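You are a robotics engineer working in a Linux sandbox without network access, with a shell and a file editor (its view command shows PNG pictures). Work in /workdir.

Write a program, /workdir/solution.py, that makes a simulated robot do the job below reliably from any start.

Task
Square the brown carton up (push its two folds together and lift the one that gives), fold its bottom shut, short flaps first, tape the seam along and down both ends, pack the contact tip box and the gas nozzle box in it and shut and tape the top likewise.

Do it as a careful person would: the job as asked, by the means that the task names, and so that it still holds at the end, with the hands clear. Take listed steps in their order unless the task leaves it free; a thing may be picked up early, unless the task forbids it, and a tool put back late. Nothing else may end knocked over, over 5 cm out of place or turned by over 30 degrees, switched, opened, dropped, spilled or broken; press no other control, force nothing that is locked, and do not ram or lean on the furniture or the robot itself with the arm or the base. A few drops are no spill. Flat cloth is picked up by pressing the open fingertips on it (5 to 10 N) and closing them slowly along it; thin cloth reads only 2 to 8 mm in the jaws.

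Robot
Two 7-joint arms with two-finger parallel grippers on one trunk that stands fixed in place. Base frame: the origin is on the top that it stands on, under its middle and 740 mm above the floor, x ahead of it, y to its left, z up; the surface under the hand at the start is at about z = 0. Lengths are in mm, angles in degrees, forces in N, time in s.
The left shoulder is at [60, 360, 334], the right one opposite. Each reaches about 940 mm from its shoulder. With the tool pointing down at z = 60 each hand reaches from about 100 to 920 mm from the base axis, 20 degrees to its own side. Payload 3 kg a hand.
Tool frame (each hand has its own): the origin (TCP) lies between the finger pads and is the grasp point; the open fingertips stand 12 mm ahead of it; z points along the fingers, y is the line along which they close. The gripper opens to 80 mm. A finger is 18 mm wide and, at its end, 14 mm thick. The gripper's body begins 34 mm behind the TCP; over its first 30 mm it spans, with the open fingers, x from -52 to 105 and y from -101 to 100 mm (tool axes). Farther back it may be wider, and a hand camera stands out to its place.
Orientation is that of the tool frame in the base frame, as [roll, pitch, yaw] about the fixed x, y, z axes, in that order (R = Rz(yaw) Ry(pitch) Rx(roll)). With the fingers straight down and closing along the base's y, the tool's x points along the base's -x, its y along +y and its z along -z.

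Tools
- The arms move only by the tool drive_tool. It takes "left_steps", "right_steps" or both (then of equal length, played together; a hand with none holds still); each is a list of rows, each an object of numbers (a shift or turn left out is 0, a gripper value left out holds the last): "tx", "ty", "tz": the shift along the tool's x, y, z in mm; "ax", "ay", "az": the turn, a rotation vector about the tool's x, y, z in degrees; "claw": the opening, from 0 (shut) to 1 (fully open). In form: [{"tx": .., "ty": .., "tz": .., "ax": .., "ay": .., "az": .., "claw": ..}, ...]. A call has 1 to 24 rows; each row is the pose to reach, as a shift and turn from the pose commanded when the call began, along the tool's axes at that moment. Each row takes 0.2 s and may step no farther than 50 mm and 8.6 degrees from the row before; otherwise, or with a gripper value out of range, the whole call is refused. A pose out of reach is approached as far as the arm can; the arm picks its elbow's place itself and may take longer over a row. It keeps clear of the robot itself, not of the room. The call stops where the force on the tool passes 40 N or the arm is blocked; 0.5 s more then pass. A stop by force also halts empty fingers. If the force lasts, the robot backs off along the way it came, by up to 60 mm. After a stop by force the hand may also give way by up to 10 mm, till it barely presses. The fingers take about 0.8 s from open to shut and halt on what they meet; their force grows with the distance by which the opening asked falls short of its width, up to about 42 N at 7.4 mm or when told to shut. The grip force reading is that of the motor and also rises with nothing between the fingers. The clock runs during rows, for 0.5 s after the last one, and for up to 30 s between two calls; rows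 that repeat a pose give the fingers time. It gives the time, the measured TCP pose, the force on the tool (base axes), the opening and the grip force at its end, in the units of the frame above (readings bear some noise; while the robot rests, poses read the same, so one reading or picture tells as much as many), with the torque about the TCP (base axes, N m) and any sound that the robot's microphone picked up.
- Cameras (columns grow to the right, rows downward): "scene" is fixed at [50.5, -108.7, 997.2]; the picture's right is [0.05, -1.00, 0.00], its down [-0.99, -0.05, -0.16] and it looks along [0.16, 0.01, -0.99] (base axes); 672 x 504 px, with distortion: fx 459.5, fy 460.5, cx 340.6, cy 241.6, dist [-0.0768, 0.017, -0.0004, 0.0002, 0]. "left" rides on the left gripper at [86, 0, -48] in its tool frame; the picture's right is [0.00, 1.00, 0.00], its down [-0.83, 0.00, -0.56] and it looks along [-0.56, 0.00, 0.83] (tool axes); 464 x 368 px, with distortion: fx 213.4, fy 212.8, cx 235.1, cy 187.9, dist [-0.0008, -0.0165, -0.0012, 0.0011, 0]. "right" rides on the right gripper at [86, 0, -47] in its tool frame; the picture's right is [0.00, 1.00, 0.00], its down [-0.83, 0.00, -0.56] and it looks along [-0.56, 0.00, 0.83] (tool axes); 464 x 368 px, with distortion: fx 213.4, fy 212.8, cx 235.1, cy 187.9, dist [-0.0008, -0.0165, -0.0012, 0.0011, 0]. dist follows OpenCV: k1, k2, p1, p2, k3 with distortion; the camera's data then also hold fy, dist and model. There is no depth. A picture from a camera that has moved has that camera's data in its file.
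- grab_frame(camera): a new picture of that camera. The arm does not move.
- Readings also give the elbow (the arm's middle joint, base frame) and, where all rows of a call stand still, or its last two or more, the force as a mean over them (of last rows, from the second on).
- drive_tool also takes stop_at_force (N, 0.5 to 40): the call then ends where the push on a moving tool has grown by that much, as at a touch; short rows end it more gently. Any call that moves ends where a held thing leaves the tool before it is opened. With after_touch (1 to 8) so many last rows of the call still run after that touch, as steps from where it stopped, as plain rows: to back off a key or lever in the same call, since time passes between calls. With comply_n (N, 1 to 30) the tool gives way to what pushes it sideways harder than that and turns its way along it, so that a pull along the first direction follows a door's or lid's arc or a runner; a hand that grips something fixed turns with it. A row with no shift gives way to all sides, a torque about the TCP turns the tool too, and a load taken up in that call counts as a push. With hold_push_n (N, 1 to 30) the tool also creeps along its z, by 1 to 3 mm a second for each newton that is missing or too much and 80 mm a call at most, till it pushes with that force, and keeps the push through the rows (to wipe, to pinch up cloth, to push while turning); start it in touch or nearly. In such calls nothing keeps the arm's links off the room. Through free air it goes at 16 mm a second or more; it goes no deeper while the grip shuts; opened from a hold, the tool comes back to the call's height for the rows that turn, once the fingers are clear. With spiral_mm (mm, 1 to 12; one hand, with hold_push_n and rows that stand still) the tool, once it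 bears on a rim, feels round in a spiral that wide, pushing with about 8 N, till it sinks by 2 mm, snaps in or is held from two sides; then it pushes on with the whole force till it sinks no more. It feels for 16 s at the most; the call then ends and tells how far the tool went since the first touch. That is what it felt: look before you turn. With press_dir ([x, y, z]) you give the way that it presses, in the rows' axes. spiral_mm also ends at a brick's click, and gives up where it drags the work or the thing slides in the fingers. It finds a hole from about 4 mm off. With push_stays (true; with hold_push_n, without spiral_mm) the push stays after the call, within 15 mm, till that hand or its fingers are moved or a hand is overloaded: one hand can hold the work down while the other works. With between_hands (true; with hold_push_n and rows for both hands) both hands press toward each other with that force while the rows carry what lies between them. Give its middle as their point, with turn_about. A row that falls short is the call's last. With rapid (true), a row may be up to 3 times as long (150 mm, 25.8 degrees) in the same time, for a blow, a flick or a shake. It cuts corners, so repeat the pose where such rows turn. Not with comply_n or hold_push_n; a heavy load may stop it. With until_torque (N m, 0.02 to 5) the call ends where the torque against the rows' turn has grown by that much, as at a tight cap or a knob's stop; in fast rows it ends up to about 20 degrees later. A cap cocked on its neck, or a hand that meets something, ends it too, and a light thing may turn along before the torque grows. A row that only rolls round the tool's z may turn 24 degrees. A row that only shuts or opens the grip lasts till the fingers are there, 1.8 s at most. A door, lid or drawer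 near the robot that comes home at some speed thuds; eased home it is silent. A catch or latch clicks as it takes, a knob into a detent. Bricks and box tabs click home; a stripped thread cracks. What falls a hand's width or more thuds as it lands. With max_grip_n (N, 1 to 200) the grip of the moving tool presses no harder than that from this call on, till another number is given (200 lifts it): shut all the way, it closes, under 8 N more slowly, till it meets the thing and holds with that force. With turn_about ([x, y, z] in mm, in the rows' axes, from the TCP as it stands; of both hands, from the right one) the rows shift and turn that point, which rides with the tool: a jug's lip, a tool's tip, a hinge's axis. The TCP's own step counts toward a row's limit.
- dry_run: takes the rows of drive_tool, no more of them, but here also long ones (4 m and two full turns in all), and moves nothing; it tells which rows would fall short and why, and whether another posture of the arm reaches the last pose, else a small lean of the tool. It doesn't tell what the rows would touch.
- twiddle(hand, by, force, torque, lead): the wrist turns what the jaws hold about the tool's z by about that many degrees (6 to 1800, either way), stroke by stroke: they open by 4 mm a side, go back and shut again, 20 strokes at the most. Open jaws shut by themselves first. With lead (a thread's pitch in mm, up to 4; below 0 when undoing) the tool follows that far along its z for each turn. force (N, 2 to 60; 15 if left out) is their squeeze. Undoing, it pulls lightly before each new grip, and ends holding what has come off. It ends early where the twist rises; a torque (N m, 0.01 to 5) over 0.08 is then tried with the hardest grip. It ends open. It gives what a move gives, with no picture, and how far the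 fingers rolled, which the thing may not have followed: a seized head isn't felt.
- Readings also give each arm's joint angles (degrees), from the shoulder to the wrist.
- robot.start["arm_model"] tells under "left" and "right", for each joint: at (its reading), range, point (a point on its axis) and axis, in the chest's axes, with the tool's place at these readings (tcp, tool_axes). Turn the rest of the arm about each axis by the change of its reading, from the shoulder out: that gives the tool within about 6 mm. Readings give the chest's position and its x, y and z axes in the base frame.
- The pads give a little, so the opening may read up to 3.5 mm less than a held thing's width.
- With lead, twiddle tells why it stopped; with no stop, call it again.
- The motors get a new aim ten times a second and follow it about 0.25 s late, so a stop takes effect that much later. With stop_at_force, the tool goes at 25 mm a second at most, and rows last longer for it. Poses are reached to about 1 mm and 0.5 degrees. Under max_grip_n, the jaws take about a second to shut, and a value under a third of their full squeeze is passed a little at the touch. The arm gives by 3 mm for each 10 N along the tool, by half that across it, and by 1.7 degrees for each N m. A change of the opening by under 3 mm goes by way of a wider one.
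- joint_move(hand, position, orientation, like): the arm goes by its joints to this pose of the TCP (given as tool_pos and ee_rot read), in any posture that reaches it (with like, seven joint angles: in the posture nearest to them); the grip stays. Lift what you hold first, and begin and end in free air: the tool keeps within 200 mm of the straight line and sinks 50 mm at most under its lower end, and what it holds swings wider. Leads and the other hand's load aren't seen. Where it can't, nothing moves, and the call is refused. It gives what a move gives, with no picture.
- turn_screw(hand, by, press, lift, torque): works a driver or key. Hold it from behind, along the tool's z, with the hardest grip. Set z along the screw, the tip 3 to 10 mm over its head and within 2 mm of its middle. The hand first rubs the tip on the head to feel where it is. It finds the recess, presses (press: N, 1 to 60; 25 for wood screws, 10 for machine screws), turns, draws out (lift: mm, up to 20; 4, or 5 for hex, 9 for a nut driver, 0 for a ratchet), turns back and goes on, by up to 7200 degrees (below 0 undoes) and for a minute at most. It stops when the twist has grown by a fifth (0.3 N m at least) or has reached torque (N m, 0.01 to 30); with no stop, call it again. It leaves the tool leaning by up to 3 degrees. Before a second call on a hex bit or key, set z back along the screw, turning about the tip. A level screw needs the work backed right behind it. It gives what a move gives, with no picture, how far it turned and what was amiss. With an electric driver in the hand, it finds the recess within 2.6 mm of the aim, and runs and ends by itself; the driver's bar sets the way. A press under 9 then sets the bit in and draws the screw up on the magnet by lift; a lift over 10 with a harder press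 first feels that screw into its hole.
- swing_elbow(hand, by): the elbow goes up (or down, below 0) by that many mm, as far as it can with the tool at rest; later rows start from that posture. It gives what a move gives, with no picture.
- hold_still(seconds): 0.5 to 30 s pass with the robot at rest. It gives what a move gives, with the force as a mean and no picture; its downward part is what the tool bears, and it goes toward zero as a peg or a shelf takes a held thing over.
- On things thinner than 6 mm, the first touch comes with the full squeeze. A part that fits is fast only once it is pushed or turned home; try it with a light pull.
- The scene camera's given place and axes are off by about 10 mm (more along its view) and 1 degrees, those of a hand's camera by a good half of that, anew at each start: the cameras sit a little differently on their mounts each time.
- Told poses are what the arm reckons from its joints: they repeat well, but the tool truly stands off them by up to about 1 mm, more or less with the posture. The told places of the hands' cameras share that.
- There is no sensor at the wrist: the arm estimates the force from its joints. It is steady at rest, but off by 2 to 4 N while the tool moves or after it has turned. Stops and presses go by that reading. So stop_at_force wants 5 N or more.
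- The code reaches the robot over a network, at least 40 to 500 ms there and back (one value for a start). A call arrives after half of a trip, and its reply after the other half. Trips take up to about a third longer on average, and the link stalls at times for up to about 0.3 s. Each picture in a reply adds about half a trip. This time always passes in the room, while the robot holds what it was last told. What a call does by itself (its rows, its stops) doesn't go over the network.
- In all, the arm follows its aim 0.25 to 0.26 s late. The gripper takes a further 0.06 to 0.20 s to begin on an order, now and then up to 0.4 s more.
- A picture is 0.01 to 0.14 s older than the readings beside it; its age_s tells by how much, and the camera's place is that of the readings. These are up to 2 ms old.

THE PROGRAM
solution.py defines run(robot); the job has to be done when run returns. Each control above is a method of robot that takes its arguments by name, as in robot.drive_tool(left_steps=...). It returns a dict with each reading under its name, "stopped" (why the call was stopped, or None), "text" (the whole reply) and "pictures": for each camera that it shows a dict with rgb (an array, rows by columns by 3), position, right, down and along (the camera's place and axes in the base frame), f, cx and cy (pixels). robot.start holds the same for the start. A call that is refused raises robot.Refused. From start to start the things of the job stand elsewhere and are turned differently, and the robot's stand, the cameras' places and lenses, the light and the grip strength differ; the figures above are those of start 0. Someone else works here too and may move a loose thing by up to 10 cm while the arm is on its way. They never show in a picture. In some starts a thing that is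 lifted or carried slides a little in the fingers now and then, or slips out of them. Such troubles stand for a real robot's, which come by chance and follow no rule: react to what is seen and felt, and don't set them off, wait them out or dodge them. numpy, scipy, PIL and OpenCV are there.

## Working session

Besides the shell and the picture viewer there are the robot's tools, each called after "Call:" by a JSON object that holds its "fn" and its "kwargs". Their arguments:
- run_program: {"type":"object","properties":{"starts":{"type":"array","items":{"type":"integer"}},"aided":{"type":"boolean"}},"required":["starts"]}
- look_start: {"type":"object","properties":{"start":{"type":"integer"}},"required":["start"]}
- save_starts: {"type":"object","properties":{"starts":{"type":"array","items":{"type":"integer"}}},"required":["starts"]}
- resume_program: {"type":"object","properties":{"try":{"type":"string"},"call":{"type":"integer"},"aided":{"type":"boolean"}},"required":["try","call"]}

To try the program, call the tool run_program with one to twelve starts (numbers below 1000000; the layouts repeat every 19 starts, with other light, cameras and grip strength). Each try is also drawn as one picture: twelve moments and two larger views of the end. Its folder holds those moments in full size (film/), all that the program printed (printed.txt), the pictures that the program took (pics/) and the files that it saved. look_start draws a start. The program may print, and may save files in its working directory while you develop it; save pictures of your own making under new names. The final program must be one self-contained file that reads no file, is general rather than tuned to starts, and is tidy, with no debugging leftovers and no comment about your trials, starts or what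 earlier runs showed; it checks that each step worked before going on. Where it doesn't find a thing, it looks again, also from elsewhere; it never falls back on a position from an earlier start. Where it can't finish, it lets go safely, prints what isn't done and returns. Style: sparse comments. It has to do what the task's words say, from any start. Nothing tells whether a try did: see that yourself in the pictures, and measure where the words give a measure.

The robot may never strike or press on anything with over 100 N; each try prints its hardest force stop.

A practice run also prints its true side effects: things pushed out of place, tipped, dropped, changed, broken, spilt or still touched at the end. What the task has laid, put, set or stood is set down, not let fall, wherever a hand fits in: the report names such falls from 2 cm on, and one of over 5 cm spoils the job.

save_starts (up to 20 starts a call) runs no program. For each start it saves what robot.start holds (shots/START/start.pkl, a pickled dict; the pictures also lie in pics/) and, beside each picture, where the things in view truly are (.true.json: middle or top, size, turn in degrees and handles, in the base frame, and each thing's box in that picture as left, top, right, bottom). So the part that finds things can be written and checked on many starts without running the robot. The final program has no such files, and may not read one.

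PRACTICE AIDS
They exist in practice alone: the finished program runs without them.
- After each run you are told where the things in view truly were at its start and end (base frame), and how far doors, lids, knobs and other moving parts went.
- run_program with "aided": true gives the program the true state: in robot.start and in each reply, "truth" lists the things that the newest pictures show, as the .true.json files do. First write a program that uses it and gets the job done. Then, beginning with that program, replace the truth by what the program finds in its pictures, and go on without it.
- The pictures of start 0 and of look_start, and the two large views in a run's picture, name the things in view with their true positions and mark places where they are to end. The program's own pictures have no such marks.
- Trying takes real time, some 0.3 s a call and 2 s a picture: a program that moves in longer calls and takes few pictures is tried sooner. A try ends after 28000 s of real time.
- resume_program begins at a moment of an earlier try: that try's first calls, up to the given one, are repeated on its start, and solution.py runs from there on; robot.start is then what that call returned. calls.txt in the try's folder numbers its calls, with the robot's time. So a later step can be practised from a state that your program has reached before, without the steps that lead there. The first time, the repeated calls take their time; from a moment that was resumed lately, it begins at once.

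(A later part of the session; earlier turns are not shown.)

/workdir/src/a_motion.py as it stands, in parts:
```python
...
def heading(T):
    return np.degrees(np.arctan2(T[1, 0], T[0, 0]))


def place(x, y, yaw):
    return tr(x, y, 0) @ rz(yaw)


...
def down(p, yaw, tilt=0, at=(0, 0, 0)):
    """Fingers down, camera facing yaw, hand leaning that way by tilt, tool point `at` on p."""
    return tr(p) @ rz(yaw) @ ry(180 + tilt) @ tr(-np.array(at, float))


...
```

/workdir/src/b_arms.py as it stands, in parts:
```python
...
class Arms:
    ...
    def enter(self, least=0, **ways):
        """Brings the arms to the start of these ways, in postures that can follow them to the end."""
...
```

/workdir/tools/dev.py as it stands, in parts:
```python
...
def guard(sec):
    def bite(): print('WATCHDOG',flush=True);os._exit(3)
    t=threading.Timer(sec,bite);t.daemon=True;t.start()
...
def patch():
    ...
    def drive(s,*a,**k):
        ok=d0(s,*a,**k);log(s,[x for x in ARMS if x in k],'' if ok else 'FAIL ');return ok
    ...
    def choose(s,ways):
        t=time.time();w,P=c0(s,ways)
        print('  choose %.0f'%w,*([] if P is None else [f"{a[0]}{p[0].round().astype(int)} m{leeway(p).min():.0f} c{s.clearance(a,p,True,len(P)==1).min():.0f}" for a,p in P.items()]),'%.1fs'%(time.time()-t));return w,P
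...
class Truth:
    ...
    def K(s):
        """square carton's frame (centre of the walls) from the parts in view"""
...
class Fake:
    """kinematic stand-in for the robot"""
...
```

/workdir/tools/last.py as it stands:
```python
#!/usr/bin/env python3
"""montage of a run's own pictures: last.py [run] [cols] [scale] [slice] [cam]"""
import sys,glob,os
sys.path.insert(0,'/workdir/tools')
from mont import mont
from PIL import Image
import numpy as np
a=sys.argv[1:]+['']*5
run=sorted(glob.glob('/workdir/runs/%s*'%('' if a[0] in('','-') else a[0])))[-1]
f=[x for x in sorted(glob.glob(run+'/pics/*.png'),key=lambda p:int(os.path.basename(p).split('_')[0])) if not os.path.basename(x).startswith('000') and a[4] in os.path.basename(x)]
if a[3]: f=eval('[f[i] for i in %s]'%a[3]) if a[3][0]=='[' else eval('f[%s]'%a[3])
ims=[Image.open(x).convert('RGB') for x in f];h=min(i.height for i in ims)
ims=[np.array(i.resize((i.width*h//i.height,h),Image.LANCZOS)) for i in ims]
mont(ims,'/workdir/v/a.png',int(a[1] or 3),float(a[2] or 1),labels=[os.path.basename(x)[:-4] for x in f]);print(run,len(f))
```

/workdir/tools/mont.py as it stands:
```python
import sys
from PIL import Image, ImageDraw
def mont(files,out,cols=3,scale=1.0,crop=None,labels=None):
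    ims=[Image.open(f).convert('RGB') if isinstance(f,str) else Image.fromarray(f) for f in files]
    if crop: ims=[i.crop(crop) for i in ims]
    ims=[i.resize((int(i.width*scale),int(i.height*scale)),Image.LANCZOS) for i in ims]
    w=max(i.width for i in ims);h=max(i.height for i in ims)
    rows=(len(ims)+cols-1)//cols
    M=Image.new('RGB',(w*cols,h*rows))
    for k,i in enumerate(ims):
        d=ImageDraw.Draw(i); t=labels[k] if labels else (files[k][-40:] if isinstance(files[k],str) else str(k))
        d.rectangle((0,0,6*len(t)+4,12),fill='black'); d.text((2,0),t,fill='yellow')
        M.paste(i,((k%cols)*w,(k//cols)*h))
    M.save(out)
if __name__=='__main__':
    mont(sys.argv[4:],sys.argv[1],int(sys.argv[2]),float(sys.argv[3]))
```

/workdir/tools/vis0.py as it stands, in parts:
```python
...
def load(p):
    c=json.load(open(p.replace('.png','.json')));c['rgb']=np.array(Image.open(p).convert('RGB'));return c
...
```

```bash
cd /workdir; python3 - <<'E'
import json
for n in range(19):
    T={}
    for c in('scene','left','right'):
        for t in json.load(open(f'shots/{n}/pics/000_{c}.true.json'))['things']: T[t['name']]=t
    o=[]
    for k in ('brown carton','brown carton inside','red tape gun','contact tip box','gas nozzle box'):
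        if k in T:
            t=T[k];p=t.get('centre',t.get('top'));o.append(f"{k[:5] if k!='brown carton inside' else 'ins'}({p[0]:.0f},{p[1]:.0f},{t['yaw']:.0f})")
    oth=[f"{k}({t['centre'][0]:.0f},{t['centre'][1]:.0f})" for k,t in T.items() if not k.startswith(('brown','red tape','contact','gas'))]
    print(n,*o,*oth)
E
```

```text
0 ins(127,-211,-65) red t(150,-508,-9) conta(228,131,-118) gas n(312,36,96) leaflet(545,-143)
1 brown(248,112,87) ins(287,109,87) conta(249,-139,136) gas n(96,-111,31)
2 ins(130,-124,-92) red t(134,-580,-11) conta(312,47,60) gas n(349,-90,-96) leaflet(572,-322) drive roller box(695,300)
3 brown(200,170,64) ins(236,153,64) red t(245,492,174) conta(307,-217,133) gas n(134,-209,-84)
4 brown(121,173,62) ins(156,154,62) red t(110,537,165) conta(37,-188,-147) gas n(270,-17,-16)
5 brown(318,220,111) ins(355,235,111) red t(285,554,176) conta(371,-207,156) gas n(309,28,-4)
6 ins(172,-194,-116) red t(144,-545,13) conta(120,59,112) gas n(283,-13,-110) leaflet(556,-264)
7 ins(196,168,21) red t(246,475,180) conta(154,-220,167) gas n(101,-29,-88)
8 ins(59,-186,-84) red t(139,-520,3) conta(357,13,70) gas n(130,36,38) leaflet(555,-158)
9 brown(265,150,90) ins(305,150,90) conta(382,-134,-35) gas n(102,-154,-19)
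10 brown(265,150,90) ins(305,150,90) conta(321,-71,16) gas n(297,-202,-71)
11 ins(351,164,74) red t(258,488,-178) conta(373,-3,147) gas n(274,-155,-123)
12 ins(194,160,10) red t(246,475,180) conta(378,-155,23) gas n(146,-80,-98)
13 brown(291,247,155) ins(308,282,155) red t(322,507,170) conta(359,-116,-52) gas n(276,11,128)
14 brown(265,150,90) ins(305,150,90) conta(320,-85,-31) gas n(245,-174,23)
15 brown(238,172,117) ins(274,190,117) red t(235,488,178) conta(378,-6,-32) gas n(153,-47,148)
16 brown(163,-166,-85) ins(124,-170,-85) red t(125,-587,-10) conta(147,63,-116) gas n(271,117,-178) leaflet(555,-249)
17 brown(353,46,163) ins(365,84,163) red t(308,404,161) conta(297,-134,-72) gas n(420,-169,137)
18 brown(242,131,94) ins(282,134,94) red t(317,462,166) conta(171,-107,162) gas n(314,-93,44)
```

```bash
cd /workdir; mkdir -p exp; cat > src/e_job.py <<'E'
# ---------------------------------------------------------------- the job

TIP = (0, 0, 12)


class Job(Arms):
    def squeezes(self, F, before, after, angle, spot):
        """Ways for both hands to take the carton between them and roll it about its length.

        F is its frame on the table (x along it); before and after are the heights of its middle."""
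        s = np.linspace(0, 1, 1 + abs(angle) // 15)
        for roll, grip in self.holds(angle, before, after):
            frames_ = []
            for k in s:
                a = angle * k
                high = np.interp(abs(a), *self.rise(angle, before, after))
                frames_.append((mix(F, spot, k) @ tr(0, 0, high) @ rx(a) @ tr(0, *grip) @ rx(roll), roll + a))
            ways = {}
            for arm in ARMS:
                def hand(T, r, out):
                    tilt = -15 * cos(r)
                    return (T @ rz(90 - 90 * SIDE[arm]) @ tr(104 + out + 9 * abs(sin(tilt))) @ ry(tilt - 90)
                            @ tr(0, 0, -12))
                ways[arm] = ([hand(*frames_[0], 30), hand(*frames_[0], 4)] + [hand(*f, -3.5) for f in frames_]
                             + [hand(*frames_[-1], 4), hand(*frames_[-1], 30)])
            yield ways

    @staticmethod
    def holds(angle, before, after):
        if abs(angle) == 90:
            return [(0, (0, 0)), (-angle, (0, 33))]
        return [(180, (0, -13))]

    @staticmethod
    def rise(angle, before, after):
        a = np.arange(0, abs(angle) + 1, 5.)
        if abs(angle) == 90:
            high = 74 * cos(a) + 116 * sin(a)
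        else:
            high = 74 * sin(a) + np.maximum(116 * cos(a), -50 * cos(a))
            high = np.maximum(high, np.interp(a, [0, 90, 130, 180], [0, 118, 100, 0]))
        return a, high + np.interp(a, [0, 15, a[-1] - 15, a[-1]], [0, 12, 12, 0])
E
cat > exp/t1.py <<'E'
exec(open('/workdir/tools/dev.py').read())
guard(200);patch()
j=Job(Fake(7))
for x in(275,300,325):
  for ang in(90,-90,180,-180):
    F=place(x,0,90)
    print(x,ang)
    for w in j.squeezes(F,74,116,ang,F): j.choose(w)
E
python3 exp/t1.py
```

```text
275 90
  choose 5 l[ 56  26 -41 167 107  93  -2] m6 c25 r[ 56  26 -41 167 107  93  -2] m6 c66 0.1s
  choose 2 l[ 108  -52 -125  166   68   45  -92] m3 c10 r[-72  52  55 166  68  45 -92] m3 c10 0.1s
275 -90
  choose -3 l[ 56  26 -41 167 107  93  -2] m-1 c5 r[ 56  26 -41 167 107  93  -2] m-1 c64 0.1s
  choose -5 l[-46  33  39 164  82  68  82] m-3 c-7 r[ 35  29 -28 164  98 104  82] m-2 c57 0.1s
275 180
  choose 2 l[ -70   38   68  169   86   40 -182] m4 c18 r[ 110  -38 -112  169   86   40 -182] m4 c48 0.1s
275 -180
  choose -42 l[ -62   69   30  156 -116  -28  -20] m-34 c-35 r[ -62   69   30  156 -116  -28  -20] m-34 c-35 0.1s
300 90
  choose 10 l[ 29  21 -19 163 102  82  -2] m10 c50 r[ -3  20  10 163  98  72  -3] m10 c66 0.1s
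  choose 6 l[-63  46  52 162  74  53 -92] m6 c37 r[-63  46  52 162  74  53 -92] m6 c45 0.1s
300 -90
  choose 4 l[ 112  -51 -119  163   78   31   -2] m5 c9 r[-68  51  61 163  78  31  -2] m5 c9 0.1s
  choose 1 l[-63  46  52 162  74  53  88] m2 c10 r[-63  46  52 162  74  53  88] m2 c45 0.0s
300 180
  choose 6 l[ -76   49   70  167   77   29 -176] m7 c22 r[ 104  -49 -110  167   77   29 -176] m7 c22 0.1s
300 -180
  choose -40 l[ 121  -68 -147  152 -116  -30  -14] m-32 c-29 r[ -59   68   33  152 -116  -30  -14] m-32 c-38 0.1s
325 90
  choose 14 l[ 41  24 -30 160 103  87   1] m13 c66 r[ -4  21  11 160  96  71  -1] m13 c66 0.1s
  choose 8 l[-48  36  42 158  80  66 -92] m8 c53 r[-48  36  42 158  80  66 -92] m8 c57 0.1s
325 -90
  choose 6 l[ 41  24 -30 160 103  87   1] m6 c43 r[ -4  21  11 160  96  71  -1] m6 c66 0.1s
  choose 5 l[-48  36  42 158  80  66  88] m5 c30 r[-48  36  42 158  80  66  88] m5 c57 0.0s
325 180
  choose 10 l[ 115  -36 -115  163   83   43 -176] m10 c51 r[ 115  -36 -115  163   83   43 -176] m10 c58 0.1s
325 -180
  choose -45 l[-77  91  62 140 159 -22  82] m-36 c-16 r[-77  91  62 140 159 -22  82] m-36 c-16 0.2s
```

```bash
cd /workdir; cat >> src/e_job.py <<'E'

    def overturn(self, F, before, after, angle, spot):
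        plans = list(self.squeezes(F, before, after, angle, spot))
        ways = max(plans, key=lambda w: self.choose(w)[0])
        self.drive(claw=40, **{a: self.aim[a] for a in ARMS})
        self.enter(**ways)
        part = lambda i, j: {a: w[i:j] for a, w in ways.items()}
        self.drive(step=20, **part(0, 2))
        self.drive(step=3, dwell=1, **part(2, 3))
        self.drive(step=15, turn=5, **part(3, -3))
        self.drive(step=6, turn=3, **part(-3, -2))
        self.drive(step=4, **part(-2, -1))
        self.drive(step=20, **part(-1, None))
E
cat > solution.py <<'E'
exec(open('/workdir/tools/dev.py').read())
def run(robot):
    guard(300);patch();j=Job(robot);t=Truth(robot)
    j.bounds=np.array([[-150,-700],[900,690.]])
    t('scene','left');K=t.K()
    F=place(K[0,3],K[1,3],heading(K))
    j.things['carton']=(K,np.array([104,116,74]))
    j.overturn(F,74,116,-90,place(320,0,90))
    t('scene','left')
    j.drive(**{a:tr(0,60*SIDE[a],150)@j.aim[a] for a in ARMS})
    t('scene','left')
E
grep -n "^40 \|^39 \|^41 " runs/017_start7/calls.txt
```

```text
39:39 71.1 s hold_still
40:40 71.4 s grab_frame
```

Call:
{"fn": "resume_program", "kwargs": {"try": "017_start7", "call": 40, "aided": true}}

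```text
start 7: the program ran to its end; ended at 101 s after 18 calls; force stops 3, the hardest at 60 N; side effects: none; picture: runs/024_start7/film.png
truly, at the start (base frame, mm): contact tip box middle [154.0, -220.0, 14.0], turned 167.0 degrees; brown carton inside top [196.0, 168.0, 74.0], turned 21.0 degrees; gas nozzle box middle [101.0, -29.0, 18.0], turned -88.0 degrees; red tape gun middle [246.0, 475.0, 29.0], turned 180.0 degrees; brown carton back top flap middle [283.0, 331.0, 11.0], turned to 0.0 degrees (shut 90.0, open 0.0); brown carton back wall middle [312.0, 255.0, 11.0], turned to 178.0 degrees (shut 90.0, open 0.0); brown carton front top flap middle [152.0, 280.0, 2.0], turned to 0.0 degrees (shut 90.0, open 0.0); brown carton right bottom flap middle [368.0, 194.0, 4.0], turned to -0.0 degrees (shut 90.0, open 0.0); brown carton left top flap middle [126.0, 266.0, 8.0], turned to 0.0 degrees (shut 90.0, open 0.0); brown carton back bottom flap middle [342.0, 180.0, 11.0], turned to 0.0 degrees (shut 90.0, open 0.0); brown carton left wall middle [154.0, 194.0, 8.0], turned to 2.0 degrees (shut 90.0, open 0.0)
truly, at the end (base frame, mm): brown carton middle [391.0, 0.0, 117.0], turned 90.0 degrees; contact tip box middle [154.0, -220.0, 14.0], turned 167.0 degrees; gas nozzle box middle [101.0, -29.0, 18.0], turned -88.0 degrees; brown carton left bottom flap middle [319.0, -102.0, 194.0], turned to -0.0 degrees (shut 90.0, open 0.0); brown carton right bottom flap middle [319.0, 102.0, 194.0], turned to -0.0 degrees (shut 90.0, open 0.0); brown carton left wall middle [319.0, -102.0, 117.0], turned to 89.9 degrees (shut 90.0, open 0.0); brown carton right wall middle [319.0, 102.0, 117.0], turned to 89.9 degrees (shut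 90.0, open 0.0); brown carton front bottom flap middle [391.0, 0.0, 198.0], turned to 0.3 degrees (shut 90.0, open 0.0); brown carton back bottom flap middle [248.0, 0.0, 198.0], turned to 0.2 degrees (shut 90.0, open 0.0); brown carton left top flap middle [319.0, -102.0, 39.0], turned to -0.0 degrees (shut 90.0, open 0.0); brown carton right top flap middle [319.0, 101.0, 39.0], turned to 1.5 degrees (shut 90.0, open 0.0); brown carton back wall middle [247.0, 0.0, 117.0], turned to 90.1 degrees (shut 90.0, open 0.0); brown carton front top flap middle [390.0, 0.0, 35.0], turned to 1.2 degrees (shut 90.0, open 0.0); brown carton back top flap middle [247.0, 0.0, 35.0], turned to 0.1 degrees (shut 90.0, open 0.0); red tape gun middle [246.0, 475.0, 29.0], turned 180.0 degrees
truly, parts that move: brown carton back top flap turns from 90 (shut) to 0 (open) degrees: 0 at the start, 0 to 0.1 on the way, 0.1 at the end; brown carton back wall turns from 90 (shut) to 0 (open) degrees: 178 at the start, 45 to 178 on the way, 90.1 at the end; brown carton front top flap turns from 90 (shut) to 0 (open) degrees: 0 at the start, 0 to 1.5 on the way, 1.2 at the end; brown carton right bottom flap turns from 90 (shut) to 0 (open) degrees: -0 at the start, -0 to -0 on the way, -0 at the end; brown carton left top flap turns from 90 (shut) to 0 (open) degrees: 0 at the start, 0 to 0 on the way, -0 at the end; brown carton back bottom flap turns from 90 (shut) to 0 (open) degrees: 0 at the start, 0 to 0.2 on the way, 0.2 at the end; brown carton left wall turns from 90 (shut) to 0 (open) degrees: 2 at the start, 2 to 135 on the way, 89.9 at the end; brown carton front bottom flap turns from 90 (shut) to 0 (open) degrees: 0 at the start, 0 to 0.4 on the way, 0.3 at the end
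   T: left wall=91; right top=2; K[321.  30.  74.] x[0.15, 0.99, 0.0] y[-0.99, 0.15, -0.0]
  choose 7 l[ 128  -35 -132  155   67   51   10] m9 c51 r[-67  62  62 161 104  23 -26] m8 c13 0.2s
  choose 3 l[ 124  -40 -134  153   62   64  100] m5 c26 r[ 21  25  -9 165 111  97  82] m4 c57 0.1s
74 l p[337 160 183] lag[0. 0. 0.] 0.0d F[-2 -1  1] w40 q[101 -42 -68 158 -54  60 -21] 
74 r p[ 279 -211  202] lag[0. 0. 0.] 0.0d F[ 2 -3  1] w40 q[ -7 -59  54 174  51  63 -83] 
  choose 7 l[ 128  -35 -132  155   67   51   10] m9 c51 r[-67  62  62 161 104  23 -26] m8 c13 0.2s
86 l p[340 150  77] lag[ 0.3 -0.5  0.2] 0.3d F[ 0  4 -5] w40 q[ 125  -40 -126  156   68   44   10] 
86 r p[302 -91  77] lag[ 0.2 -0.2 -0.3] 0.1d F[-8  1  5] w40 q[-59  61  62 158 111  26 -29] 
88 l p[339 147  77] lag[ 0.8  4.  -0.3] 0.3d F[ 0 13 -4] w40 q[ 126  -41 -126  156   69   44   10] 
88 r p[303 -86  77] lag[-0.3 -2.9 -0.3] 0.2d F[-7 -8  8] w40 q[-58  61  62 158 113  27 -30] 
93 l p[323 122 142] lag[ 0.4  3.4 -1.1] 0.2d F[ 0 12 -3] w40 q[ 112  -45 -115  163   82   49  -75] 
93 r p[ 317 -111  143] lag[ 0.2 -3.4 -0.8] 0.3d F[ -7 -12   0] w40 q[-68  47  66 164  89  46 -80] 
94 l p[320 116 116] lag[ 0.4  3.4 -0.2] 0.1d F[ 1 10  0] w40 q[ 118  -50 -122  159   78   48  -91] 
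94 r p[ 320 -116  116] lag[ 0.5 -3.4  0. ] 0.1d F[ -8 -11   1] w40 q[-63  51  58 159  78  48 -91] 
96 l p[320 120 116] lag[-0.2 -0.2 -0.2] 0.1d F[ 1  0 -2] w40 q[ 117  -50 -122  160   77   48  -91] 
96 r p[ 320 -120  116] lag[-0.3  0.4  0. ] 0.2d F[-7 -1  0] w40 q[-63  50  58 160  77  48 -90] 
97 l p[320 146 116] lag[ 0.   0.3 -0.1] 0.1d F[ 0  1 -2] w40 q[ 113  -47 -124  161   72   51  -88] 
97 r p[ 320 -147  116] lag[ 0.  -0.7  0.4] 0.2d F[-9 -4  0] w40 q[-67  47  56 161  72  52 -88] 
   T: front top=1; left wall=90; right top=2; K[319.   0. 117.] x[0.0, 1.0, 0.0] y[0.0, 0.0, -1.0]
100 l p[320 206 265] lag[-0.3  0.5 -0.6] 0.1d F[ 1  1 -4] w40 q[ 48 -36 -66 173  63  67 -57] 
100 r p[ 320 -206  266] lag[-0.2 -0.1 -0.3] 0.3d F[-10  -2  -1] w40 q[-132   36  114  173   63   67  -57] 
   T: front top=1; left wall=90; right top=2; K[319.   0. 117.] x[0.0, 1.0, 0.0] y[0.0, 0.0, -1.0]
```

```bash
cd /workdir; tail -3 runs/024_start7/calls.txt; cat > solution.py <<'E'
exec(open('/workdir/tools/dev.py').read())
def short(F,rim,s,cam,ph,r=71,c=0,edge=0,off=34):
    x=102-(r-c)*sin(ph)+2*cos(ph)*(ph>0)-edge
    z=rim+(r-c)*cos(ph)+2*sin(ph)
    return F@down([s*x,cam*off,z],90*cam,0,TIP)
def run(robot):
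    guard(400);patch();j=Job(robot);t=Truth(robot)
    j.bounds=np.array([[-150,-700],[900,690.]])
    t('scene');K=t.K()
    F=place(K[0,3],K[1,3],90);rim=158.5
    j.things['carton']=(K,np.array([104,116,74]))
    j.enter(left=[down([330,330,280],0)])
    for arm,s in(('right',-1),('right',1)):
        def way(cam):
            S=lambda *a,**k:short(F,rim,s,cam,*a,**k)
            return [S(0,c=-30),S(0,c=-3),S(0,c=4.5)]+[S(p,c=np.interp(p,[0,45,70],[4.5,1,0])) for p in range(10,91,10)],S
        w,S=max((way(c) for c in(1,-1)),key=lambda w:j.choose({arm:w[0]})[0])
        j.grip(arm,0)
        j.enter(**{arm:w})
        j.drive(step=20,**{arm:w[1]});j.drive(step=3,**{arm:w[2]});t()
        j.drive(step=5,**{arm:w[3:6]});t()
        j.drive(step=6,**{arm:w[6:]});t('scene',arm)
        if s==-1:
            for p,r in((100,50),(110,42),(120,36),(135,30)):
                ok=j.drive(step=4,stop_at_force=18,**{arm:S(p,r,edge=14)});t('scene',arm)
                if not ok:break
        j.drive(step=12,**{arm:[S(90,55,edge=14),S(60,71),S(45,85),S(30,130)]});t('scene',arm)
E
```

```text
56 99.5 s drive_tool
57 99.8 s grab_frame
58 100.2 s grab_frame
```

Call:
{"fn": "resume_program", "kwargs": {"try": "024_start7", "call": 58, "aided": true}}

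```text
start 7: the program ran to its end; ended at 146 s after 32 calls; force stops 1, the hardest at 43 N; side effects: none; picture: runs/025_start7/film.png
truly, at the start (base frame, mm): contact tip box middle [154.0, -220.0, 14.0], turned 167.0 degrees; brown carton inside top [196.0, 168.0, 74.0], turned 21.0 degrees; gas nozzle box middle [101.0, -29.0, 18.0], turned -88.0 degrees; red tape gun middle [246.0, 475.0, 29.0], turned 180.0 degrees; brown carton back top flap middle [283.0, 331.0, 11.0], turned to 0.0 degrees (shut 90.0, open 0.0); brown carton back wall middle [312.0, 255.0, 11.0], turned to 178.0 degrees (shut 90.0, open 0.0); brown carton front top flap middle [152.0, 280.0, 2.0], turned to 0.0 degrees (shut 90.0, open 0.0); brown carton right bottom flap middle [368.0, 194.0, 4.0], turned to -0.0 degrees (shut 90.0, open 0.0); brown carton left top flap middle [126.0, 266.0, 8.0], turned to 0.0 degrees (shut 90.0, open 0.0); brown carton back bottom flap middle [342.0, 180.0, 11.0], turned to 0.0 degrees (shut 90.0, open 0.0); brown carton left wall middle [154.0, 194.0, 8.0], turned to 2.0 degrees (shut 90.0, open 0.0)
truly, at the end (base frame, mm): brown carton middle [392.0, -12.0, 117.0], turned 90.0 degrees; contact tip box middle [154.0, -220.0, 14.0], turned 167.0 degrees; brown carton inside top [320.0, -12.0, 156.0], turned 90.0 degrees; gas nozzle box middle [101.0, -29.0, 18.0], turned -88.0 degrees; brown carton front bottom flap middle [392.0, -12.0, 198.0], turned to 0.9 degrees (shut 90.0, open 0.0); brown carton right bottom flap middle [320.0, 70.0, 185.0], turned to 41.8 degrees (shut 90.0, open 0.0); brown carton back bottom flap middle [249.0, -4.0, 198.0], turned to 0.2 degrees (shut 90.0, open 0.0); brown carton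 left bottom flap middle [321.0, -85.0, 184.0], turned to 43.7 degrees (shut 90.0, open 0.0); brown carton right wall middle [321.0, 94.0, 117.0], turned to 86.9 degrees (shut 90.0, open 0.0); brown carton back wall middle [249.0, -4.0, 117.0], turned to 93.1 degrees (shut 90.0, open 0.0); brown carton left wall middle [320.0, -110.0, 117.0], turned to 86.9 degrees (shut 90.0, open 0.0); brown carton right top flap middle [321.0, 93.0, 39.0], turned to 1.4 degrees (shut 90.0, open 0.0); brown carton front top flap middle [391.0, -12.0, 35.0], turned to 1.3 degrees (shut 90.0, open 0.0); brown carton back top flap middle [249.0, -4.0, 35.0], turned to 0.6 degrees (shut 90.0, open 0.0); brown carton left top flap middle [320.0, -110.0, 39.0], turned to -0.0 degrees (shut 90.0, open 0.0); red tape gun middle [246.0, 475.0, 29.0], turned 180.0 degrees
truly, parts that move: brown carton back top flap turns from 90 (shut) to 0 (open) degrees: 0 at the start, 0 to 1.1 on the way, 0.6 at the end; brown carton back wall turns from 90 (shut) to 0 (open) degrees: 178 at the start, 89.1 to 178 on the way, 93.1 at the end; brown carton front top flap turns from 90 (shut) to 0 (open) degrees: 0 at the start, -0.4 to 4.2 on the way, 1.3 at the end; brown carton right bottom flap turns from 90 (shut) to 0 (open) degrees: -0 at the start, -0 to 79.6 on the way, 41.8 at the end; brown carton left top flap turns from 90 (shut) to 0 (open) degrees: 0 at the start, 0 to 0 on the way, -0 at the end; brown carton back bottom flap turns from 90 (shut) to 0 (open) degrees: 0 at the start, 0 to 0.2 on the way, 0.2 at the end; brown carton left wall turns from 90 (shut) to 0 (open) degrees: 2 at the start, 2 to 90.9 on the way, 86.9 at the end; brown carton right wall turns from 90 (shut) to 0 (open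) degrees: 90.9 at the start, 86.9 to 90.9 on the way, 86.9 at the end
 p[ 353 -102  245] lag[-0.1  0.1  0.1] 0.1d F[ 2 -1  1] w0 q[-98  26 138 153 -23  49  58] 
113 r p[ 354 -102  241] lag[0.6 0.4 4.1] 0.3d F[ 0 -1 11] w0 q[-98  26 138 154 -23  48  58] 
   T: front top=2; left bot=1; left wall=90; right top=2; K[320.  -0. 117.] x[-0.0, 1.0, 0.0] y[-0.0, 0.0, -1.0]
116 r p[353 -69 234] lag[-0.1  0.3  2.9] 0.2d F[0 0 5] w0 q[-93  20 136 150 -19  46  59] 
   T: back top=1; front top=1; left bot=27; left wall=90; right top=2; K[319.   0. 116.] x[-0.0, 1.0, 0.0] y[-0.0, 0.0, -1.0]
121 r p[358 -30 185] lag[ 4.7  0.7 12.6] 2.5d F[  1 -12  33] w0 q[-86   6 134 149  -9  33  55] 
   T: back top=1; front bot=1; front top=3; left bot=80; left wall=88; right top=2; K[322.   2. 116.] x[0.01, 1.0, -0.0] y[-0.0, 0.0, -1.0]
123 FAIL r p[358 -29 186] lag[0. 0. 0.] 0.0d F[ 2 -2  7] w8 q[-86   6 133 149 -11  32  57] stopped in row 3 (right hand): the force on the tool passed its limit at 43 N (the readings are
   T: back top=1; front top=1; left bot=79; left wall=87; right top=1; K[322.  -3. 116.] x[0.03, 1.0, -0.0] y[-0.0, 0.0, -1.0]
127 r p[353 -40 282] lag[ 0.4 -1.3 -2.2] 0.5d F[-2  0  0] w0 q[-89  21 137 143 -17  54  61] 
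   T: back top=1; left bot=44; left wall=88; right top=1; K[318.  -6. 117.] x[0.01, 1.0, 0.0] y[0.0, 0.0, -1.0]
  choose 13 r[-19  63 100 125 -62  82 -74] m32 c34 0.0s
  choose 13 r[-79  -5 136 123   4  53  54] m27 c25 0.0s
129 r p[354 -40 282] lag[ 0.5 -1.3 -2.4] 0.5d F[-2 -1  0] w0 q[-89  21 137 143 -17  54  60] 
  choose 13 r[-79  -5 136 123   4  53  54] m27 c25 0.0s
132 r p[353 102 244] lag[-0.3  0.2 -0.2] 0.2d F[0 0 1] w0 q[-74  -9 131 125   9  50  51] 
134 r p[353 103 241] lag[0.4 0.8 3.9] 0.3d F[ 1 -1 10] w0 q[-74  -9 131 125   9  49  51] 
   T: back top=1; left bot=44; left wall=88; right top=1; K[318.  -6. 117.] x[0.01, 1.0, -0.0] y[-0.0, -0.0, -1.0]
136 r p[353  70 234] lag[0.1 0.8 2.4] 0.3d F[-1  1  8] w0 q[-73  -4 128 131   5  46  52] 
   T: left bot=44; left wall=88; right bot=27; right top=1; K[319.  -7. 116.] x[0.01, 1.0, -0.0] y[0.0, -0.0, -1.0]
141 r p[357  34 185] lag[ 4.   2.7 12.1] 2.1d F[ 2 -5 34] w0 q[-72  -6 126 139   6  36  49] 
   T: front bot=2; front top=4; left bot=44; left wall=88; right bot=80; right top=1; K[324.  -5. 116.] x[0.01, 1.0, -0.0] y[-0.0, -0.0, -1.0]
145 r p[353  38 284] lag[ 0.3 -0.3 -0.2] 0.2d F[ 0 -1  2] w0 q[-74   9 128 133  -9  53  60] 
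   T: front bot=1; front top=1; left bot=44; left wall=87; right bot=42; right top=1; K[320.  -8. 117.] x[0.02, 1.0, 0.0] y[-0.0, 0.0, -1.0]
```

```bash
cd /workdir; python3 - <<'E'
from PIL import Image
import glob
f=sorted(glob.glob('runs/025_start7/pics/*scene.png'));print(f)
ims=[Image.open(x).crop((330,60,630,380)).resize((600,640),Image.LANCZOS) for x in (f[4],f[-2])]
o=Image.new('RGB',(1200,640));[o.paste(i,(600*k,0)) for k,i in enumerate(ims)];o.save('v/a.png')
E
```

```text
['runs/025_start7/pics/077_scene.png', 'runs/025_start7/pics/085_scene.png', 'runs/025_start7/pics/087_scene.png', 'runs/025_start7/pics/089_scene.png', 'runs/025_start7/pics/092_scene.png', 'runs/025_start7/pics/095_scene.png', 'runs/025_start7/pics/101_scene.png', 'runs/025_start7/pics/103_scene.png', 'runs/025_start7/pics/105_scene.png', 'runs/025_start7/pics/108_scene.png']
```

View /workdir/v/a.png

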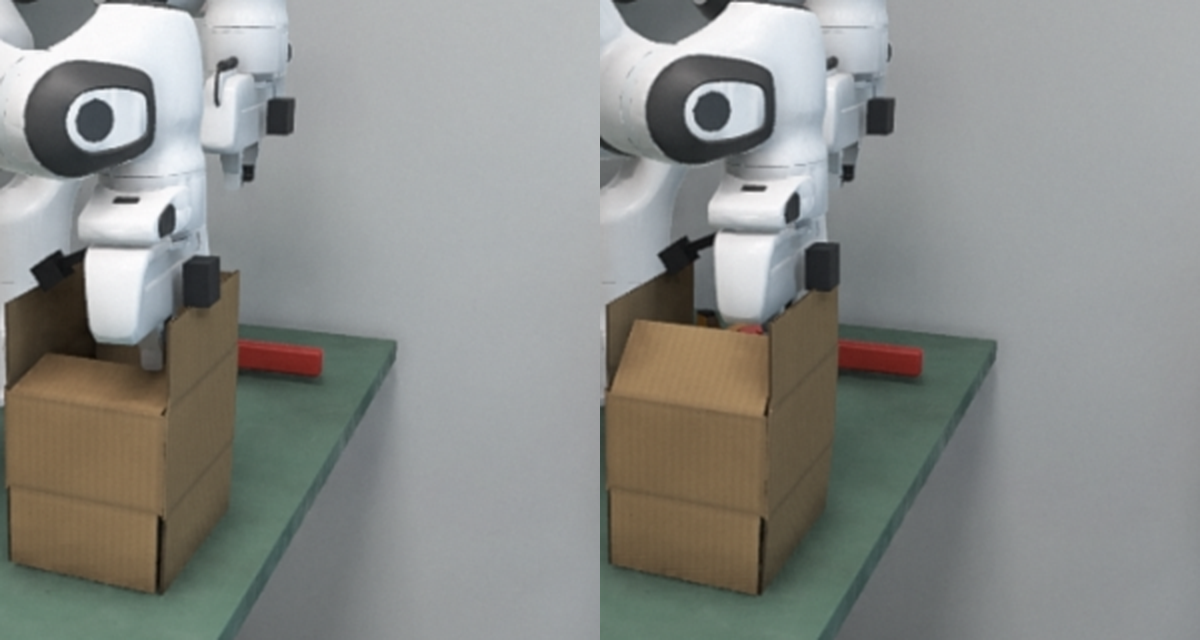

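```bash
cd /workdir; sed -i 's/z\],90\*cam,0,TIP/z],-90*cam,0,TIP/' solution.py
```

```text
(no output)
```

Call:
{"fn": "resume_program", "kwargs": {"try": "024_start7", "call": 58, "aided": true}}

```text
start 7: the program ran to its end; ended at 151 s after 41 calls; force stops 0; side effects: none; picture: runs/026_start7/film.png
truly, at the start (base frame, mm): contact tip box middle [154.0, -220.0, 14.0], turned 167.0 degrees; brown carton inside top [196.0, 168.0, 74.0], turned 21.0 degrees; gas nozzle box middle [101.0, -29.0, 18.0], turned -88.0 degrees; red tape gun middle [246.0, 475.0, 29.0], turned 180.0 degrees; brown carton back top flap middle [283.0, 331.0, 11.0], turned to 0.0 degrees (shut 90.0, open 0.0); brown carton back wall middle [312.0, 255.0, 11.0], turned to 178.0 degrees (shut 90.0, open 0.0); brown carton front top flap middle [152.0, 280.0, 2.0], turned to 0.0 degrees (shut 90.0, open 0.0); brown carton right bottom flap middle [368.0, 194.0, 4.0], turned to -0.0 degrees (shut 90.0, open 0.0); brown carton left top flap middle [126.0, 266.0, 8.0], turned to 0.0 degrees (shut 90.0, open 0.0); brown carton back bottom flap middle [342.0, 180.0, 11.0], turned to 0.0 degrees (shut 90.0, open 0.0); brown carton left wall middle [154.0, 194.0, 8.0], turned to 2.0 degrees (shut 90.0, open 0.0)
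truly, at the end (base frame, mm): brown carton middle [390.0, -10.0, 117.0], turned 90.0 degrees; contact tip box middle [154.0, -220.0, 14.0], turned 167.0 degrees; brown carton inside top [319.0, -11.0, 156.0], turned 90.0 degrees; gas nozzle box middle [101.0, -29.0, 18.0], turned -88.0 degrees; brown carton front bottom flap middle [390.0, -10.0, 198.0], turned to 0.3 degrees (shut 90.0, open 0.0); brown carton right bottom flap middle [317.0, 69.0, 183.0], turned to 46.4 degrees (shut 90.0, open 0.0); brown carton back bottom flap middle [247.0, -4.0, 198.0], turned to 0.2 degrees (shut 90.0, open 0.0); brown carton left bottom flap middle [320.0, -77.0, 174.0], turned to 63.2 degrees (shut 90.0, open 0.0); brown carton right wall middle [318.0, 95.0, 117.0], turned to 87.0 degrees (shut 90.0, open 0.0); brown carton back wall middle [247.0, -4.0, 117.0], turned to 93.0 degrees (shut 90.0, open 0.0); brown carton left wall middle [319.0, -109.0, 117.0], turned to 87.0 degrees (shut 90.0, open 0.0); brown carton right top flap middle [318.0, 94.0, 39.0], turned to 1.4 degrees (shut 90.0, open 0.0); brown carton front top flap middle [390.0, -10.0, 35.0], turned to 1.2 degrees (shut 90.0, open 0.0); brown carton back top flap middle [247.0, -4.0, 35.0], turned to 0.9 degrees (shut 90.0, open 0.0); brown carton left top flap middle [319.0, -109.0, 39.0], turned to -0.0 degrees (shut 90.0, open 0.0); red tape gun middle [246.0, 475.0, 29.0], turned 180.0 degrees
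truly, parts that move: brown carton back top flap turns from 90 (shut) to 0 (open) degrees: 0 at the start, 0 to 1.3 on the way, 0.9 at the end; brown carton back wall turns from 90 (shut) to 0 (open) degrees: 178 at the start, 90.1 to 178 on the way, 93 at the end; brown carton front top flap turns from 90 (shut) to 0 (open) degrees: 0 at the start, 0 to 1.8 on the way, 1.2 at the end; brown carton right bottom flap turns from 90 (shut) to 0 (open) degrees: -0 at the start, -0 to 89 on the way, 46.4 at the end; brown carton left top flap turns from 90 (shut) to 0 (open) degrees: 0 at the start, 0 to 0 on the way, -0 at the end; brown carton back bottom flap turns from 90 (shut) to 0 (open) degrees: 0 at the start, 0 to 0.2 on the way, 0.2 at the end; brown carton left wall turns from 90 (shut) to 0 (open) degrees: 2 at the start, 2 to 89.9 on the way, 87 at the end; brown carton left bottom flap turns from 90 (shut) to 0 (open) degrees: -0 at the start, -0 to 110.8 on the way, 63.2 at the end
   34 -128] 
   T: back top=1; left bot=90; left wall=88; right top=1; K[318.   1. 116.] x[0.02, 1.0, 0.0] y[-0.0, 0.0, -1.0]
122 r p[353 -38 164] lag[0.  0.7 0.6] 0.1d F[-1  1  2] w0 q[ -76    3  123  149   -4   32 -129] 
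   T: back top=1; left bot=98; left wall=88; right top=1; K[318.  -6. 116.] x[0.02, 1.0, 0.0] y[-0.0, 0.0, -1.0]
124 r p[353 -47 159] lag[-0.2  0.4  0.6] 0.2d F[-1  2  3] w0 q[ -76    3  122  151   -6   31 -129] 
   T: back top=1; left bot=104; left wall=88; right top=1; K[317. -15. 116.] x[0.01, 1.0, 0.0] y[-0.0, 0.0, -1.0]
126 r p[353 -55 155] lag[-0.3  0.5  0.9] 0.1d F[0 1 3] w0 q[ -77    4  122  152   -7   30 -129] 
   T: back top=1; left bot=107; left wall=88; right top=1; K[316. -22. 116.] x[0.02, 1.0, 0.0] y[-0.0, 0.0, -1.0]
128 r p[353 -65 152] lag[0.4 0.1 0.8] 0.1d F[-1  0  1] w0 q[ -77    5  121  153   -8   30 -129] 
   T: back top=1; left bot=111; left wall=87; right top=1; K[317. -30. 116.] x[0.02, 1.0, 0.0] y[-0.0, 0.0, -1.0]
133 r p[353 -39 284] lag[ 0.1 -0.3  0.4] 0.1d F[ 0 -1 -2] w0 q[ -85   23  134  143  -20   55 -117] 
   T: back top=1; left bot=63; left wall=87; right top=1; K[316.  -9. 117.] x[0.01, 1.0, -0.0] y[0.0, -0.0, -1.0]
  choose 13 r[-24 -20  84 129  25  56  46] m29 c34 0.0s
  choose 13 r[ -73   -6  130  123    6   53 -126] m33 c26 0.0s
135 r p[353 -39 284] lag[ 0.1 -0.4  0.1] 0.1d F[ 0 -1 -2] w0 q[ -85   23  134  143  -20   55 -117] 
  choose 13 r[ -73   -6  130  123    6   53 -126] m33 c26 0.0s
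138 r p[353 102 245] lag[0.4 0.5 0.1] 0.1d F[-3 -1 -2] w0 q[ -69  -10  126  125   11   50 -130] 
139 r p[354 103 241] lag[0.5 0.9 3.9] 0.2d F[-3 -1  7] w0 q[ -69  -11  126  125   12   50 -130] 
   T: back top=1; front top=1; left bot=63; left wall=87; right top=1; K[316.  -8. 117.] x[0.01, 1.0, -0.0] y[-0.0, -0.0, -1.0]
142 r p[353  70 233] lag[0.4 0.8 1.9] 0.1d F[0 0 5] w0 q[ -67   -5  122  131    6   46 -129] 
   T: back top=1; front top=2; left bot=63; left wall=87; right bot=27; right top=1; K[317.  -9. 116.] x[0.0, 1.0, -0.0] y[-0.0, -0.0, -1.0]
146 r p[354  32 174] lag[0.5 0.5 1.1] 0.1d F[-4  0  2] w0 q[ -69   -9  122  139   13   37 -136] 
   T: back top=1; front top=2; left bot=63; left wall=88; right bot=89; right top=1; K[318.  -8. 116.] x[0.01, 1.0, 0.0] y[-0.0, 0.0, -1.0]
150 r p[354  38 285] lag[ 0.6 -0.2  0.8] 0.1d F[0 1 0] w0 q[ -69   10  124  132  -11   54 -118] 
   T: back top=1; front top=1; left bot=63; left wall=87; right bot=46; right top=1; K[318.  -7. 117.] x[0.01, 1.0, -0.0] y[0.0, -0.0, -1.0]
```

```bash
cd /workdir; tail -1 runs/026_start7/calls.txt; cat > solution.py <<'E'
exec(open('/workdir/tools/dev.py').read())
def long(F,rim,s,ph,r=71,c=0):
    y=72-(r-c)*sin(ph)+2*cos(ph)*(ph>0)
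    z=rim+(r-c)*cos(ph)+2*sin(ph)
    return F@down([0,s*y,z],-90*s,0,(-4*sin(ph)*0,0,12))
def run(robot):
    guard(400);patch();j=Job(robot);t=Truth(robot)
    j.bounds=np.array([[-150,-700],[900,690.]])
    t('scene');K=t.K()
    F=place(K[0,3],K[1,3],90);rim=162.5
    j.things['carton']=(K,np.array([104,116,74]))
    arm='right'
    for s in(1,-1):
        S=lambda *a,**k:long(F,rim,s,*a,**k)
        w=[S(0,c=-30),S(0,c=-3),S(0,c=4.5)]+[S(p,c=np.interp(p,[0,45,70],[4.5,1,0])) for p in range(10,91,10)]
        j.enter(**{arm:w})
        j.drive(step=20,**{arm:w[1]});j.drive(step=3,**{arm:w[2]});t()
        for k in(3,5,7,9,11):
            ok=j.drive(step=5,**{arm:w[k:k+2]});t('scene')
            if not ok:break
        j.drive(step=12,**{arm:[S(60,73),S(45,85),S(30,130)]});t('scene',arm)
E
```

```text
99 151.1 s grab_frame
```

Call:
{"fn": "resume_program", "kwargs": {"try": "026_start7", "call": 99, "aided": true}}

```text
start 7: the program ran to its end; ended at 197 s after 37 calls; force stops 3, the hardest at 53 N; side effects: none; picture: runs/027_start7/film.png
truly, at the start (base frame, mm): contact tip box middle [154.0, -220.0, 14.0], turned 167.0 degrees; brown carton inside top [196.0, 168.0, 74.0], turned 21.0 degrees; gas nozzle box middle [101.0, -29.0, 18.0], turned -88.0 degrees; red tape gun middle [246.0, 475.0, 29.0], turned 180.0 degrees; brown carton back top flap middle [283.0, 331.0, 11.0], turned to 0.0 degrees (shut 90.0, open 0.0); brown carton back wall middle [312.0, 255.0, 11.0], turned to 178.0 degrees (shut 90.0, open 0.0); brown carton front top flap middle [152.0, 280.0, 2.0], turned to 0.0 degrees (shut 90.0, open 0.0); brown carton right bottom flap middle [368.0, 194.0, 4.0], turned to -0.0 degrees (shut 90.0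, open 0.0); brown carton left top flap middle [126.0, 266.0, 8.0], turned to 0.0 degrees (shut 90.0, open 0.0); brown carton back bottom flap middle [342.0, 180.0, 11.0], turned to 0.0 degrees (shut 90.0, open 0.0); brown carton left wall middle [154.0, 194.0, 8.0], turned to 2.0 degrees (shut 90.0, open 0.0)
truly, at the end (base frame, mm): brown carton middle [314.0, 28.0, 116.0], turned 74.0 degrees; contact tip box middle [154.0, -220.0, 14.0], turned 167.0 degrees; brown carton inside top [245.0, 48.0, 156.0], turned 74.0 degrees; gas nozzle box middle [101.0, -29.0, 18.0], turned -88.0 degrees; brown carton front bottom flap middle [313.0, 28.0, 198.0], turned to 1.5 degrees (shut 90.0, open 0.0); brown carton left bottom flap middle [228.0, -18.0, 174.0], turned to 62.9 degrees (shut 90.0, open 0.0); brown carton right bottom flap middle [265.0, 124.0, 183.0], turned to 46.1 degrees (shut 90.0, open 0.0); brown carton back bottom flap middle [176.0, 72.0, 198.0], turned to -1.3 degrees (shut 90.0, open 0.0); brown carton left wall middle [218.0, -48.0, 116.0], turned to 87.8 degrees (shut 90.0, open 0.0); brown carton right wall middle [273.0, 148.0, 116.0], turned to 87.8 degrees (shut 90.0, open 0.0); brown carton back wall middle [177.0, 72.0, 116.0], turned to 92.2 degrees (shut 90.0, open 0.0); brown carton front top flap middle [311.0, 29.0, 35.0], turned to 4.7 degrees (shut 90.0, open 0.0); brown carton left top flap middle [218.0, -48.0, 39.0], turned to -0.7 degrees (shut 90.0, open 0.0); brown carton right top flap middle [273.0, 147.0, 39.0], turned to 1.1 degrees (shut 90.0, open 0.0); brown carton back top flap middle [175.0, 73.0, 35.0], turned to -4.5 degrees (shut 90.0, open 0.0); red tape gun middle [246.0, 475.0, 29.0], turned 180.0 degrees
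truly, parts that move: brown carton back top flap turns from 90 (shut) to 0 (open) degrees: 0 at the start, -20.5 to 1.3 on the way, -4.5 at the end; brown carton back wall turns from 90 (shut) to 0 (open) degrees: 178 at the start, 89.9 to 178 on the way, 92.2 at the end; brown carton front top flap turns from 90 (shut) to 0 (open) degrees: 0 at the start, 0 to 20.4 on the way, 4.7 at the end; brown carton right bottom flap turns from 90 (shut) to 0 (open) degrees: -0 at the start, -0 to 89 on the way, 46.1 at the end; brown carton left top flap turns from 90 (shut) to 0 (open) degrees: 0 at the start, -0.9 to 0 on the way, -0.7 at the end; brown carton back bottom flap turns from 90 (shut) to 0 (open) degrees: 0 at the start, -1.7 to 4.3 on the way, -1.3 at the end; brown carton left wall turns from 90 (shut) to 0 (open) degrees: 2 at the start, 2 to 90.1 on the way, 87.8 at the end; brown carton left bottom flap turns from 90 (shut) to 0 (open) degrees: -0 at the start, -0 to 110.8 on the way, 62.9 at the end
0, 0.0, -1.0]
171 FAIL r p[305  -2 245] lag[0. 0. 0.] 0.0d F[-3  6  7] w0 q[ 30 -14  26 147   9  45  49] stopped in row 3 (right hand): the force on the tool passed its limit at 53 N (the readings are
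   T: back bot=-2; back top=-10; front top=6; left bot=63; left top=-1; left wall=88; right bot=46; right top=1; K[369.   1. 116.] x[0.01, 1.0, 0.0] y[0.01, 0.0, -1.0]
  choose 14 r[-43  58 103 131 -58  78 -92] m31 c45 0.0s
181 r p[390  -7 248] lag[-0.1  0.1 -0.1] 0.2d F[ 0 -1 -1] w0 q[-42  57  99 132 -59  74 -92] 
182 r p[391  -7 240] lag[ 0.4  0.3 -0.7] 0.2d F[-1 -1  0] w0 q[-42  57  98 133 -60  74 -91] 
   T: back bot=-1; back top=-7; front top=6; left bot=63; left top=-1; left wall=88; right bot=46; right top=1; K[312.  40. 116.] x[0.13, 0.99, 0.0] y[0.0, 0.0, -1.0]
184 r p[369  -7 240] lag[-0.2 -0.2  0.4] 0.2d F[-3 -2 -3] w0 q[-43  57 100 136 -60  73 -89] 
   T: back bot=-1; back top=-7; front top=6; left bot=63; left top=-1; left wall=87; right bot=46; right top=1; K[292.  42. 116.] x[0.17, 0.99, -0.0] y[0.0, -0.0, -1.0]
187 r p[348  -7 229] lag[ 0.3 -0.2 -0. ] 0.2d F[-1  0 -1] w0 q[-43  56 100 138 -60  71 -86] 
   T: back bot=-1; back top=-6; front bot=1; front top=6; left bot=63; left top=-1; left wall=87; right bot=46; right top=1; K[272.  46. 116.] x[0.23, 0.97, 0.0] y[0.0, 0.0, -1.0]
189 r p[330  -7 211] lag[ 0.  -0.3 -0.1] 0.2d F[-1 -1 -1] w0 q[-42  56  98 141 -62  69 -84] 
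   T: back bot=-1; back top=-6; front bot=2; front top=6; left bot=63; left top=-1; left wall=88; right bot=46; right top=1; K[254.  48. 116.] x[0.28, 0.96, -0.0] y[0.0, -0.0, -1.0]
191 r p[323  -6 198] lag[1.9 1.2 9.3] 1.3d F[ 0 -6 24] w0 q[-42  57  96 142 -64  67 -82] 
   T: back bot=-1; back top=-4; front bot=2; front top=4; left bot=63; left top=-1; left wall=88; right bot=46; right top=1; K[247.  50. 116.] x[0.29, 0.96, -0.0] y[0.0, -0.0, -1.0]
193 FAIL r p[322  -5 198] lag[0. 0. 0.] 0.0d F[-2 -1  3] w0 q[-42  57  96 143 -64  66 -82] stopped in row 3 (right hand): the force on the tool passed its limit at 46 N (the readings are
   T: back bot=-1; back top=-4; front bot=2; front top=5; left bot=63; left top=-1; left wall=88; right bot=46; right top=1; K[246.  50. 116.] x[0.28, 0.96, 0.0] y[0.0, 0.0, -1.0]
196 r p[327  -7 288] lag[-0.2  0.3  0. ] 0.4d F[-1 -2 -1] w0 q[-46  56 110 138 -54  77 -87] 
   T: back bot=-1; back top=-4; front bot=2; front top=5; left bot=63; left top=-1; left wall=88; right bot=46; right top=1; K[246.  50. 116.] x[0.28, 0.96, 0.0] y[0.0, 0.0, -1.0]
```

```bash
cd /workdir
for r in 002 003 004 005 006 007 008 009 010; do echo $r $(ls runs/${r}_*/pics/*.png | wc -l) $(ls runs/${r}_*/pics/*.png | xargs -n1 basename | head -14 | tr '\n' ' '); done; tools/last.py 002 4 0.8
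```

```text
002 4 000_left.png 000_right.png 000_scene.png 008_scene.png
003 13 000_left.png 000_right.png 000_scene.png 003_left.png 005_left.png 007_left.png 009_left.png 011_left.png 014_left.png 016_left.png 018_left.png 020_left.png 022_left.png
004 9 000_left.png 000_right.png 000_scene.png 012_scene.png 014_right.png 016_right.png 019_right.png 021_right.png 024_right.png
005 7 000_left.png 000_right.png 000_scene.png 006_right.png 015_right.png 021_right.png 022_scene.png
006 9 000_left.png 000_right.png 000_scene.png 010_right.png 017_right.png 023_right.png 029_right.png 036_right.png 037_scene.png
007 9 000_left.png 000_right.png 000_scene.png 002_right.png 005_right.png 007_right.png 010_right.png 012_right.png 015_right.png
008 6 000_left.png 000_right.png 000_scene.png 006_left.png 009_left.png 011_left.png
009 6 012_left.png 023_scene.png 025_scene.png 027_scene.png 029_scene.png 031_scene.png
010 3 000_left.png 000_right.png 000_scene.png
/workdir/runs/002_start17 1
```

View /workdir/v/a.png

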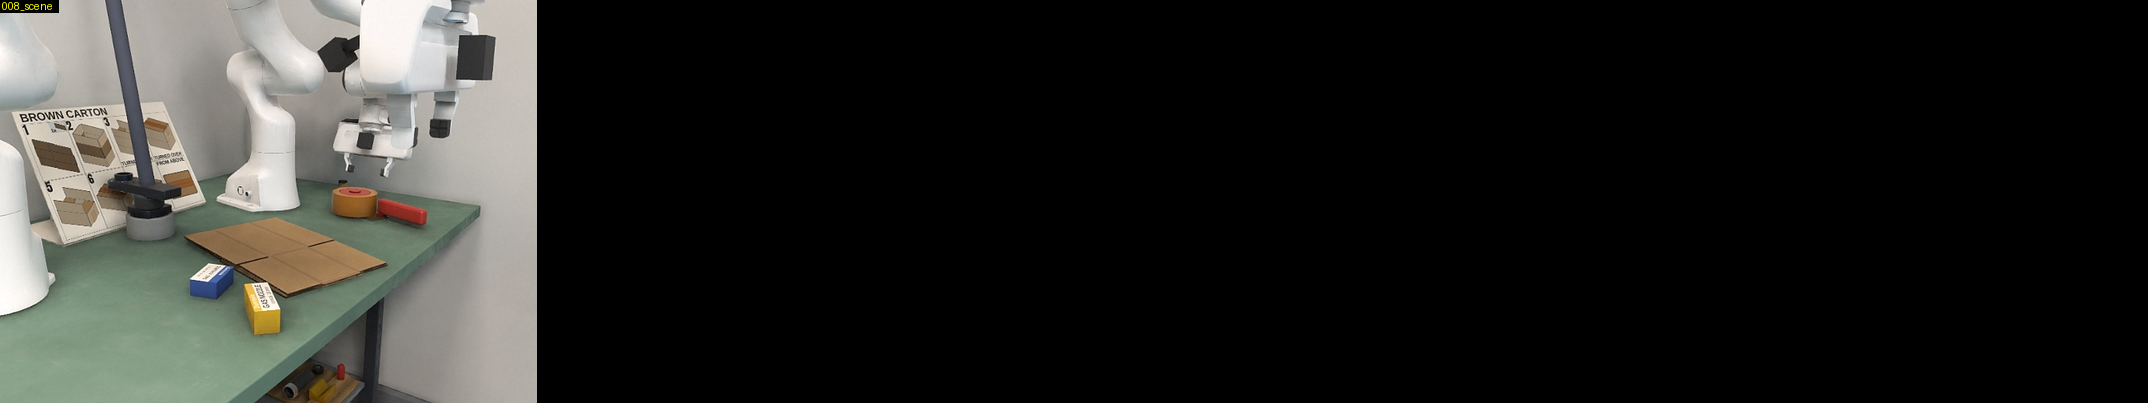

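```bash
cd /workdir; tools/last.py 003 4 1.0 "[2,3,4,5,6,7,8,9]"
```

```text
/workdir/runs/003_start17 8
```

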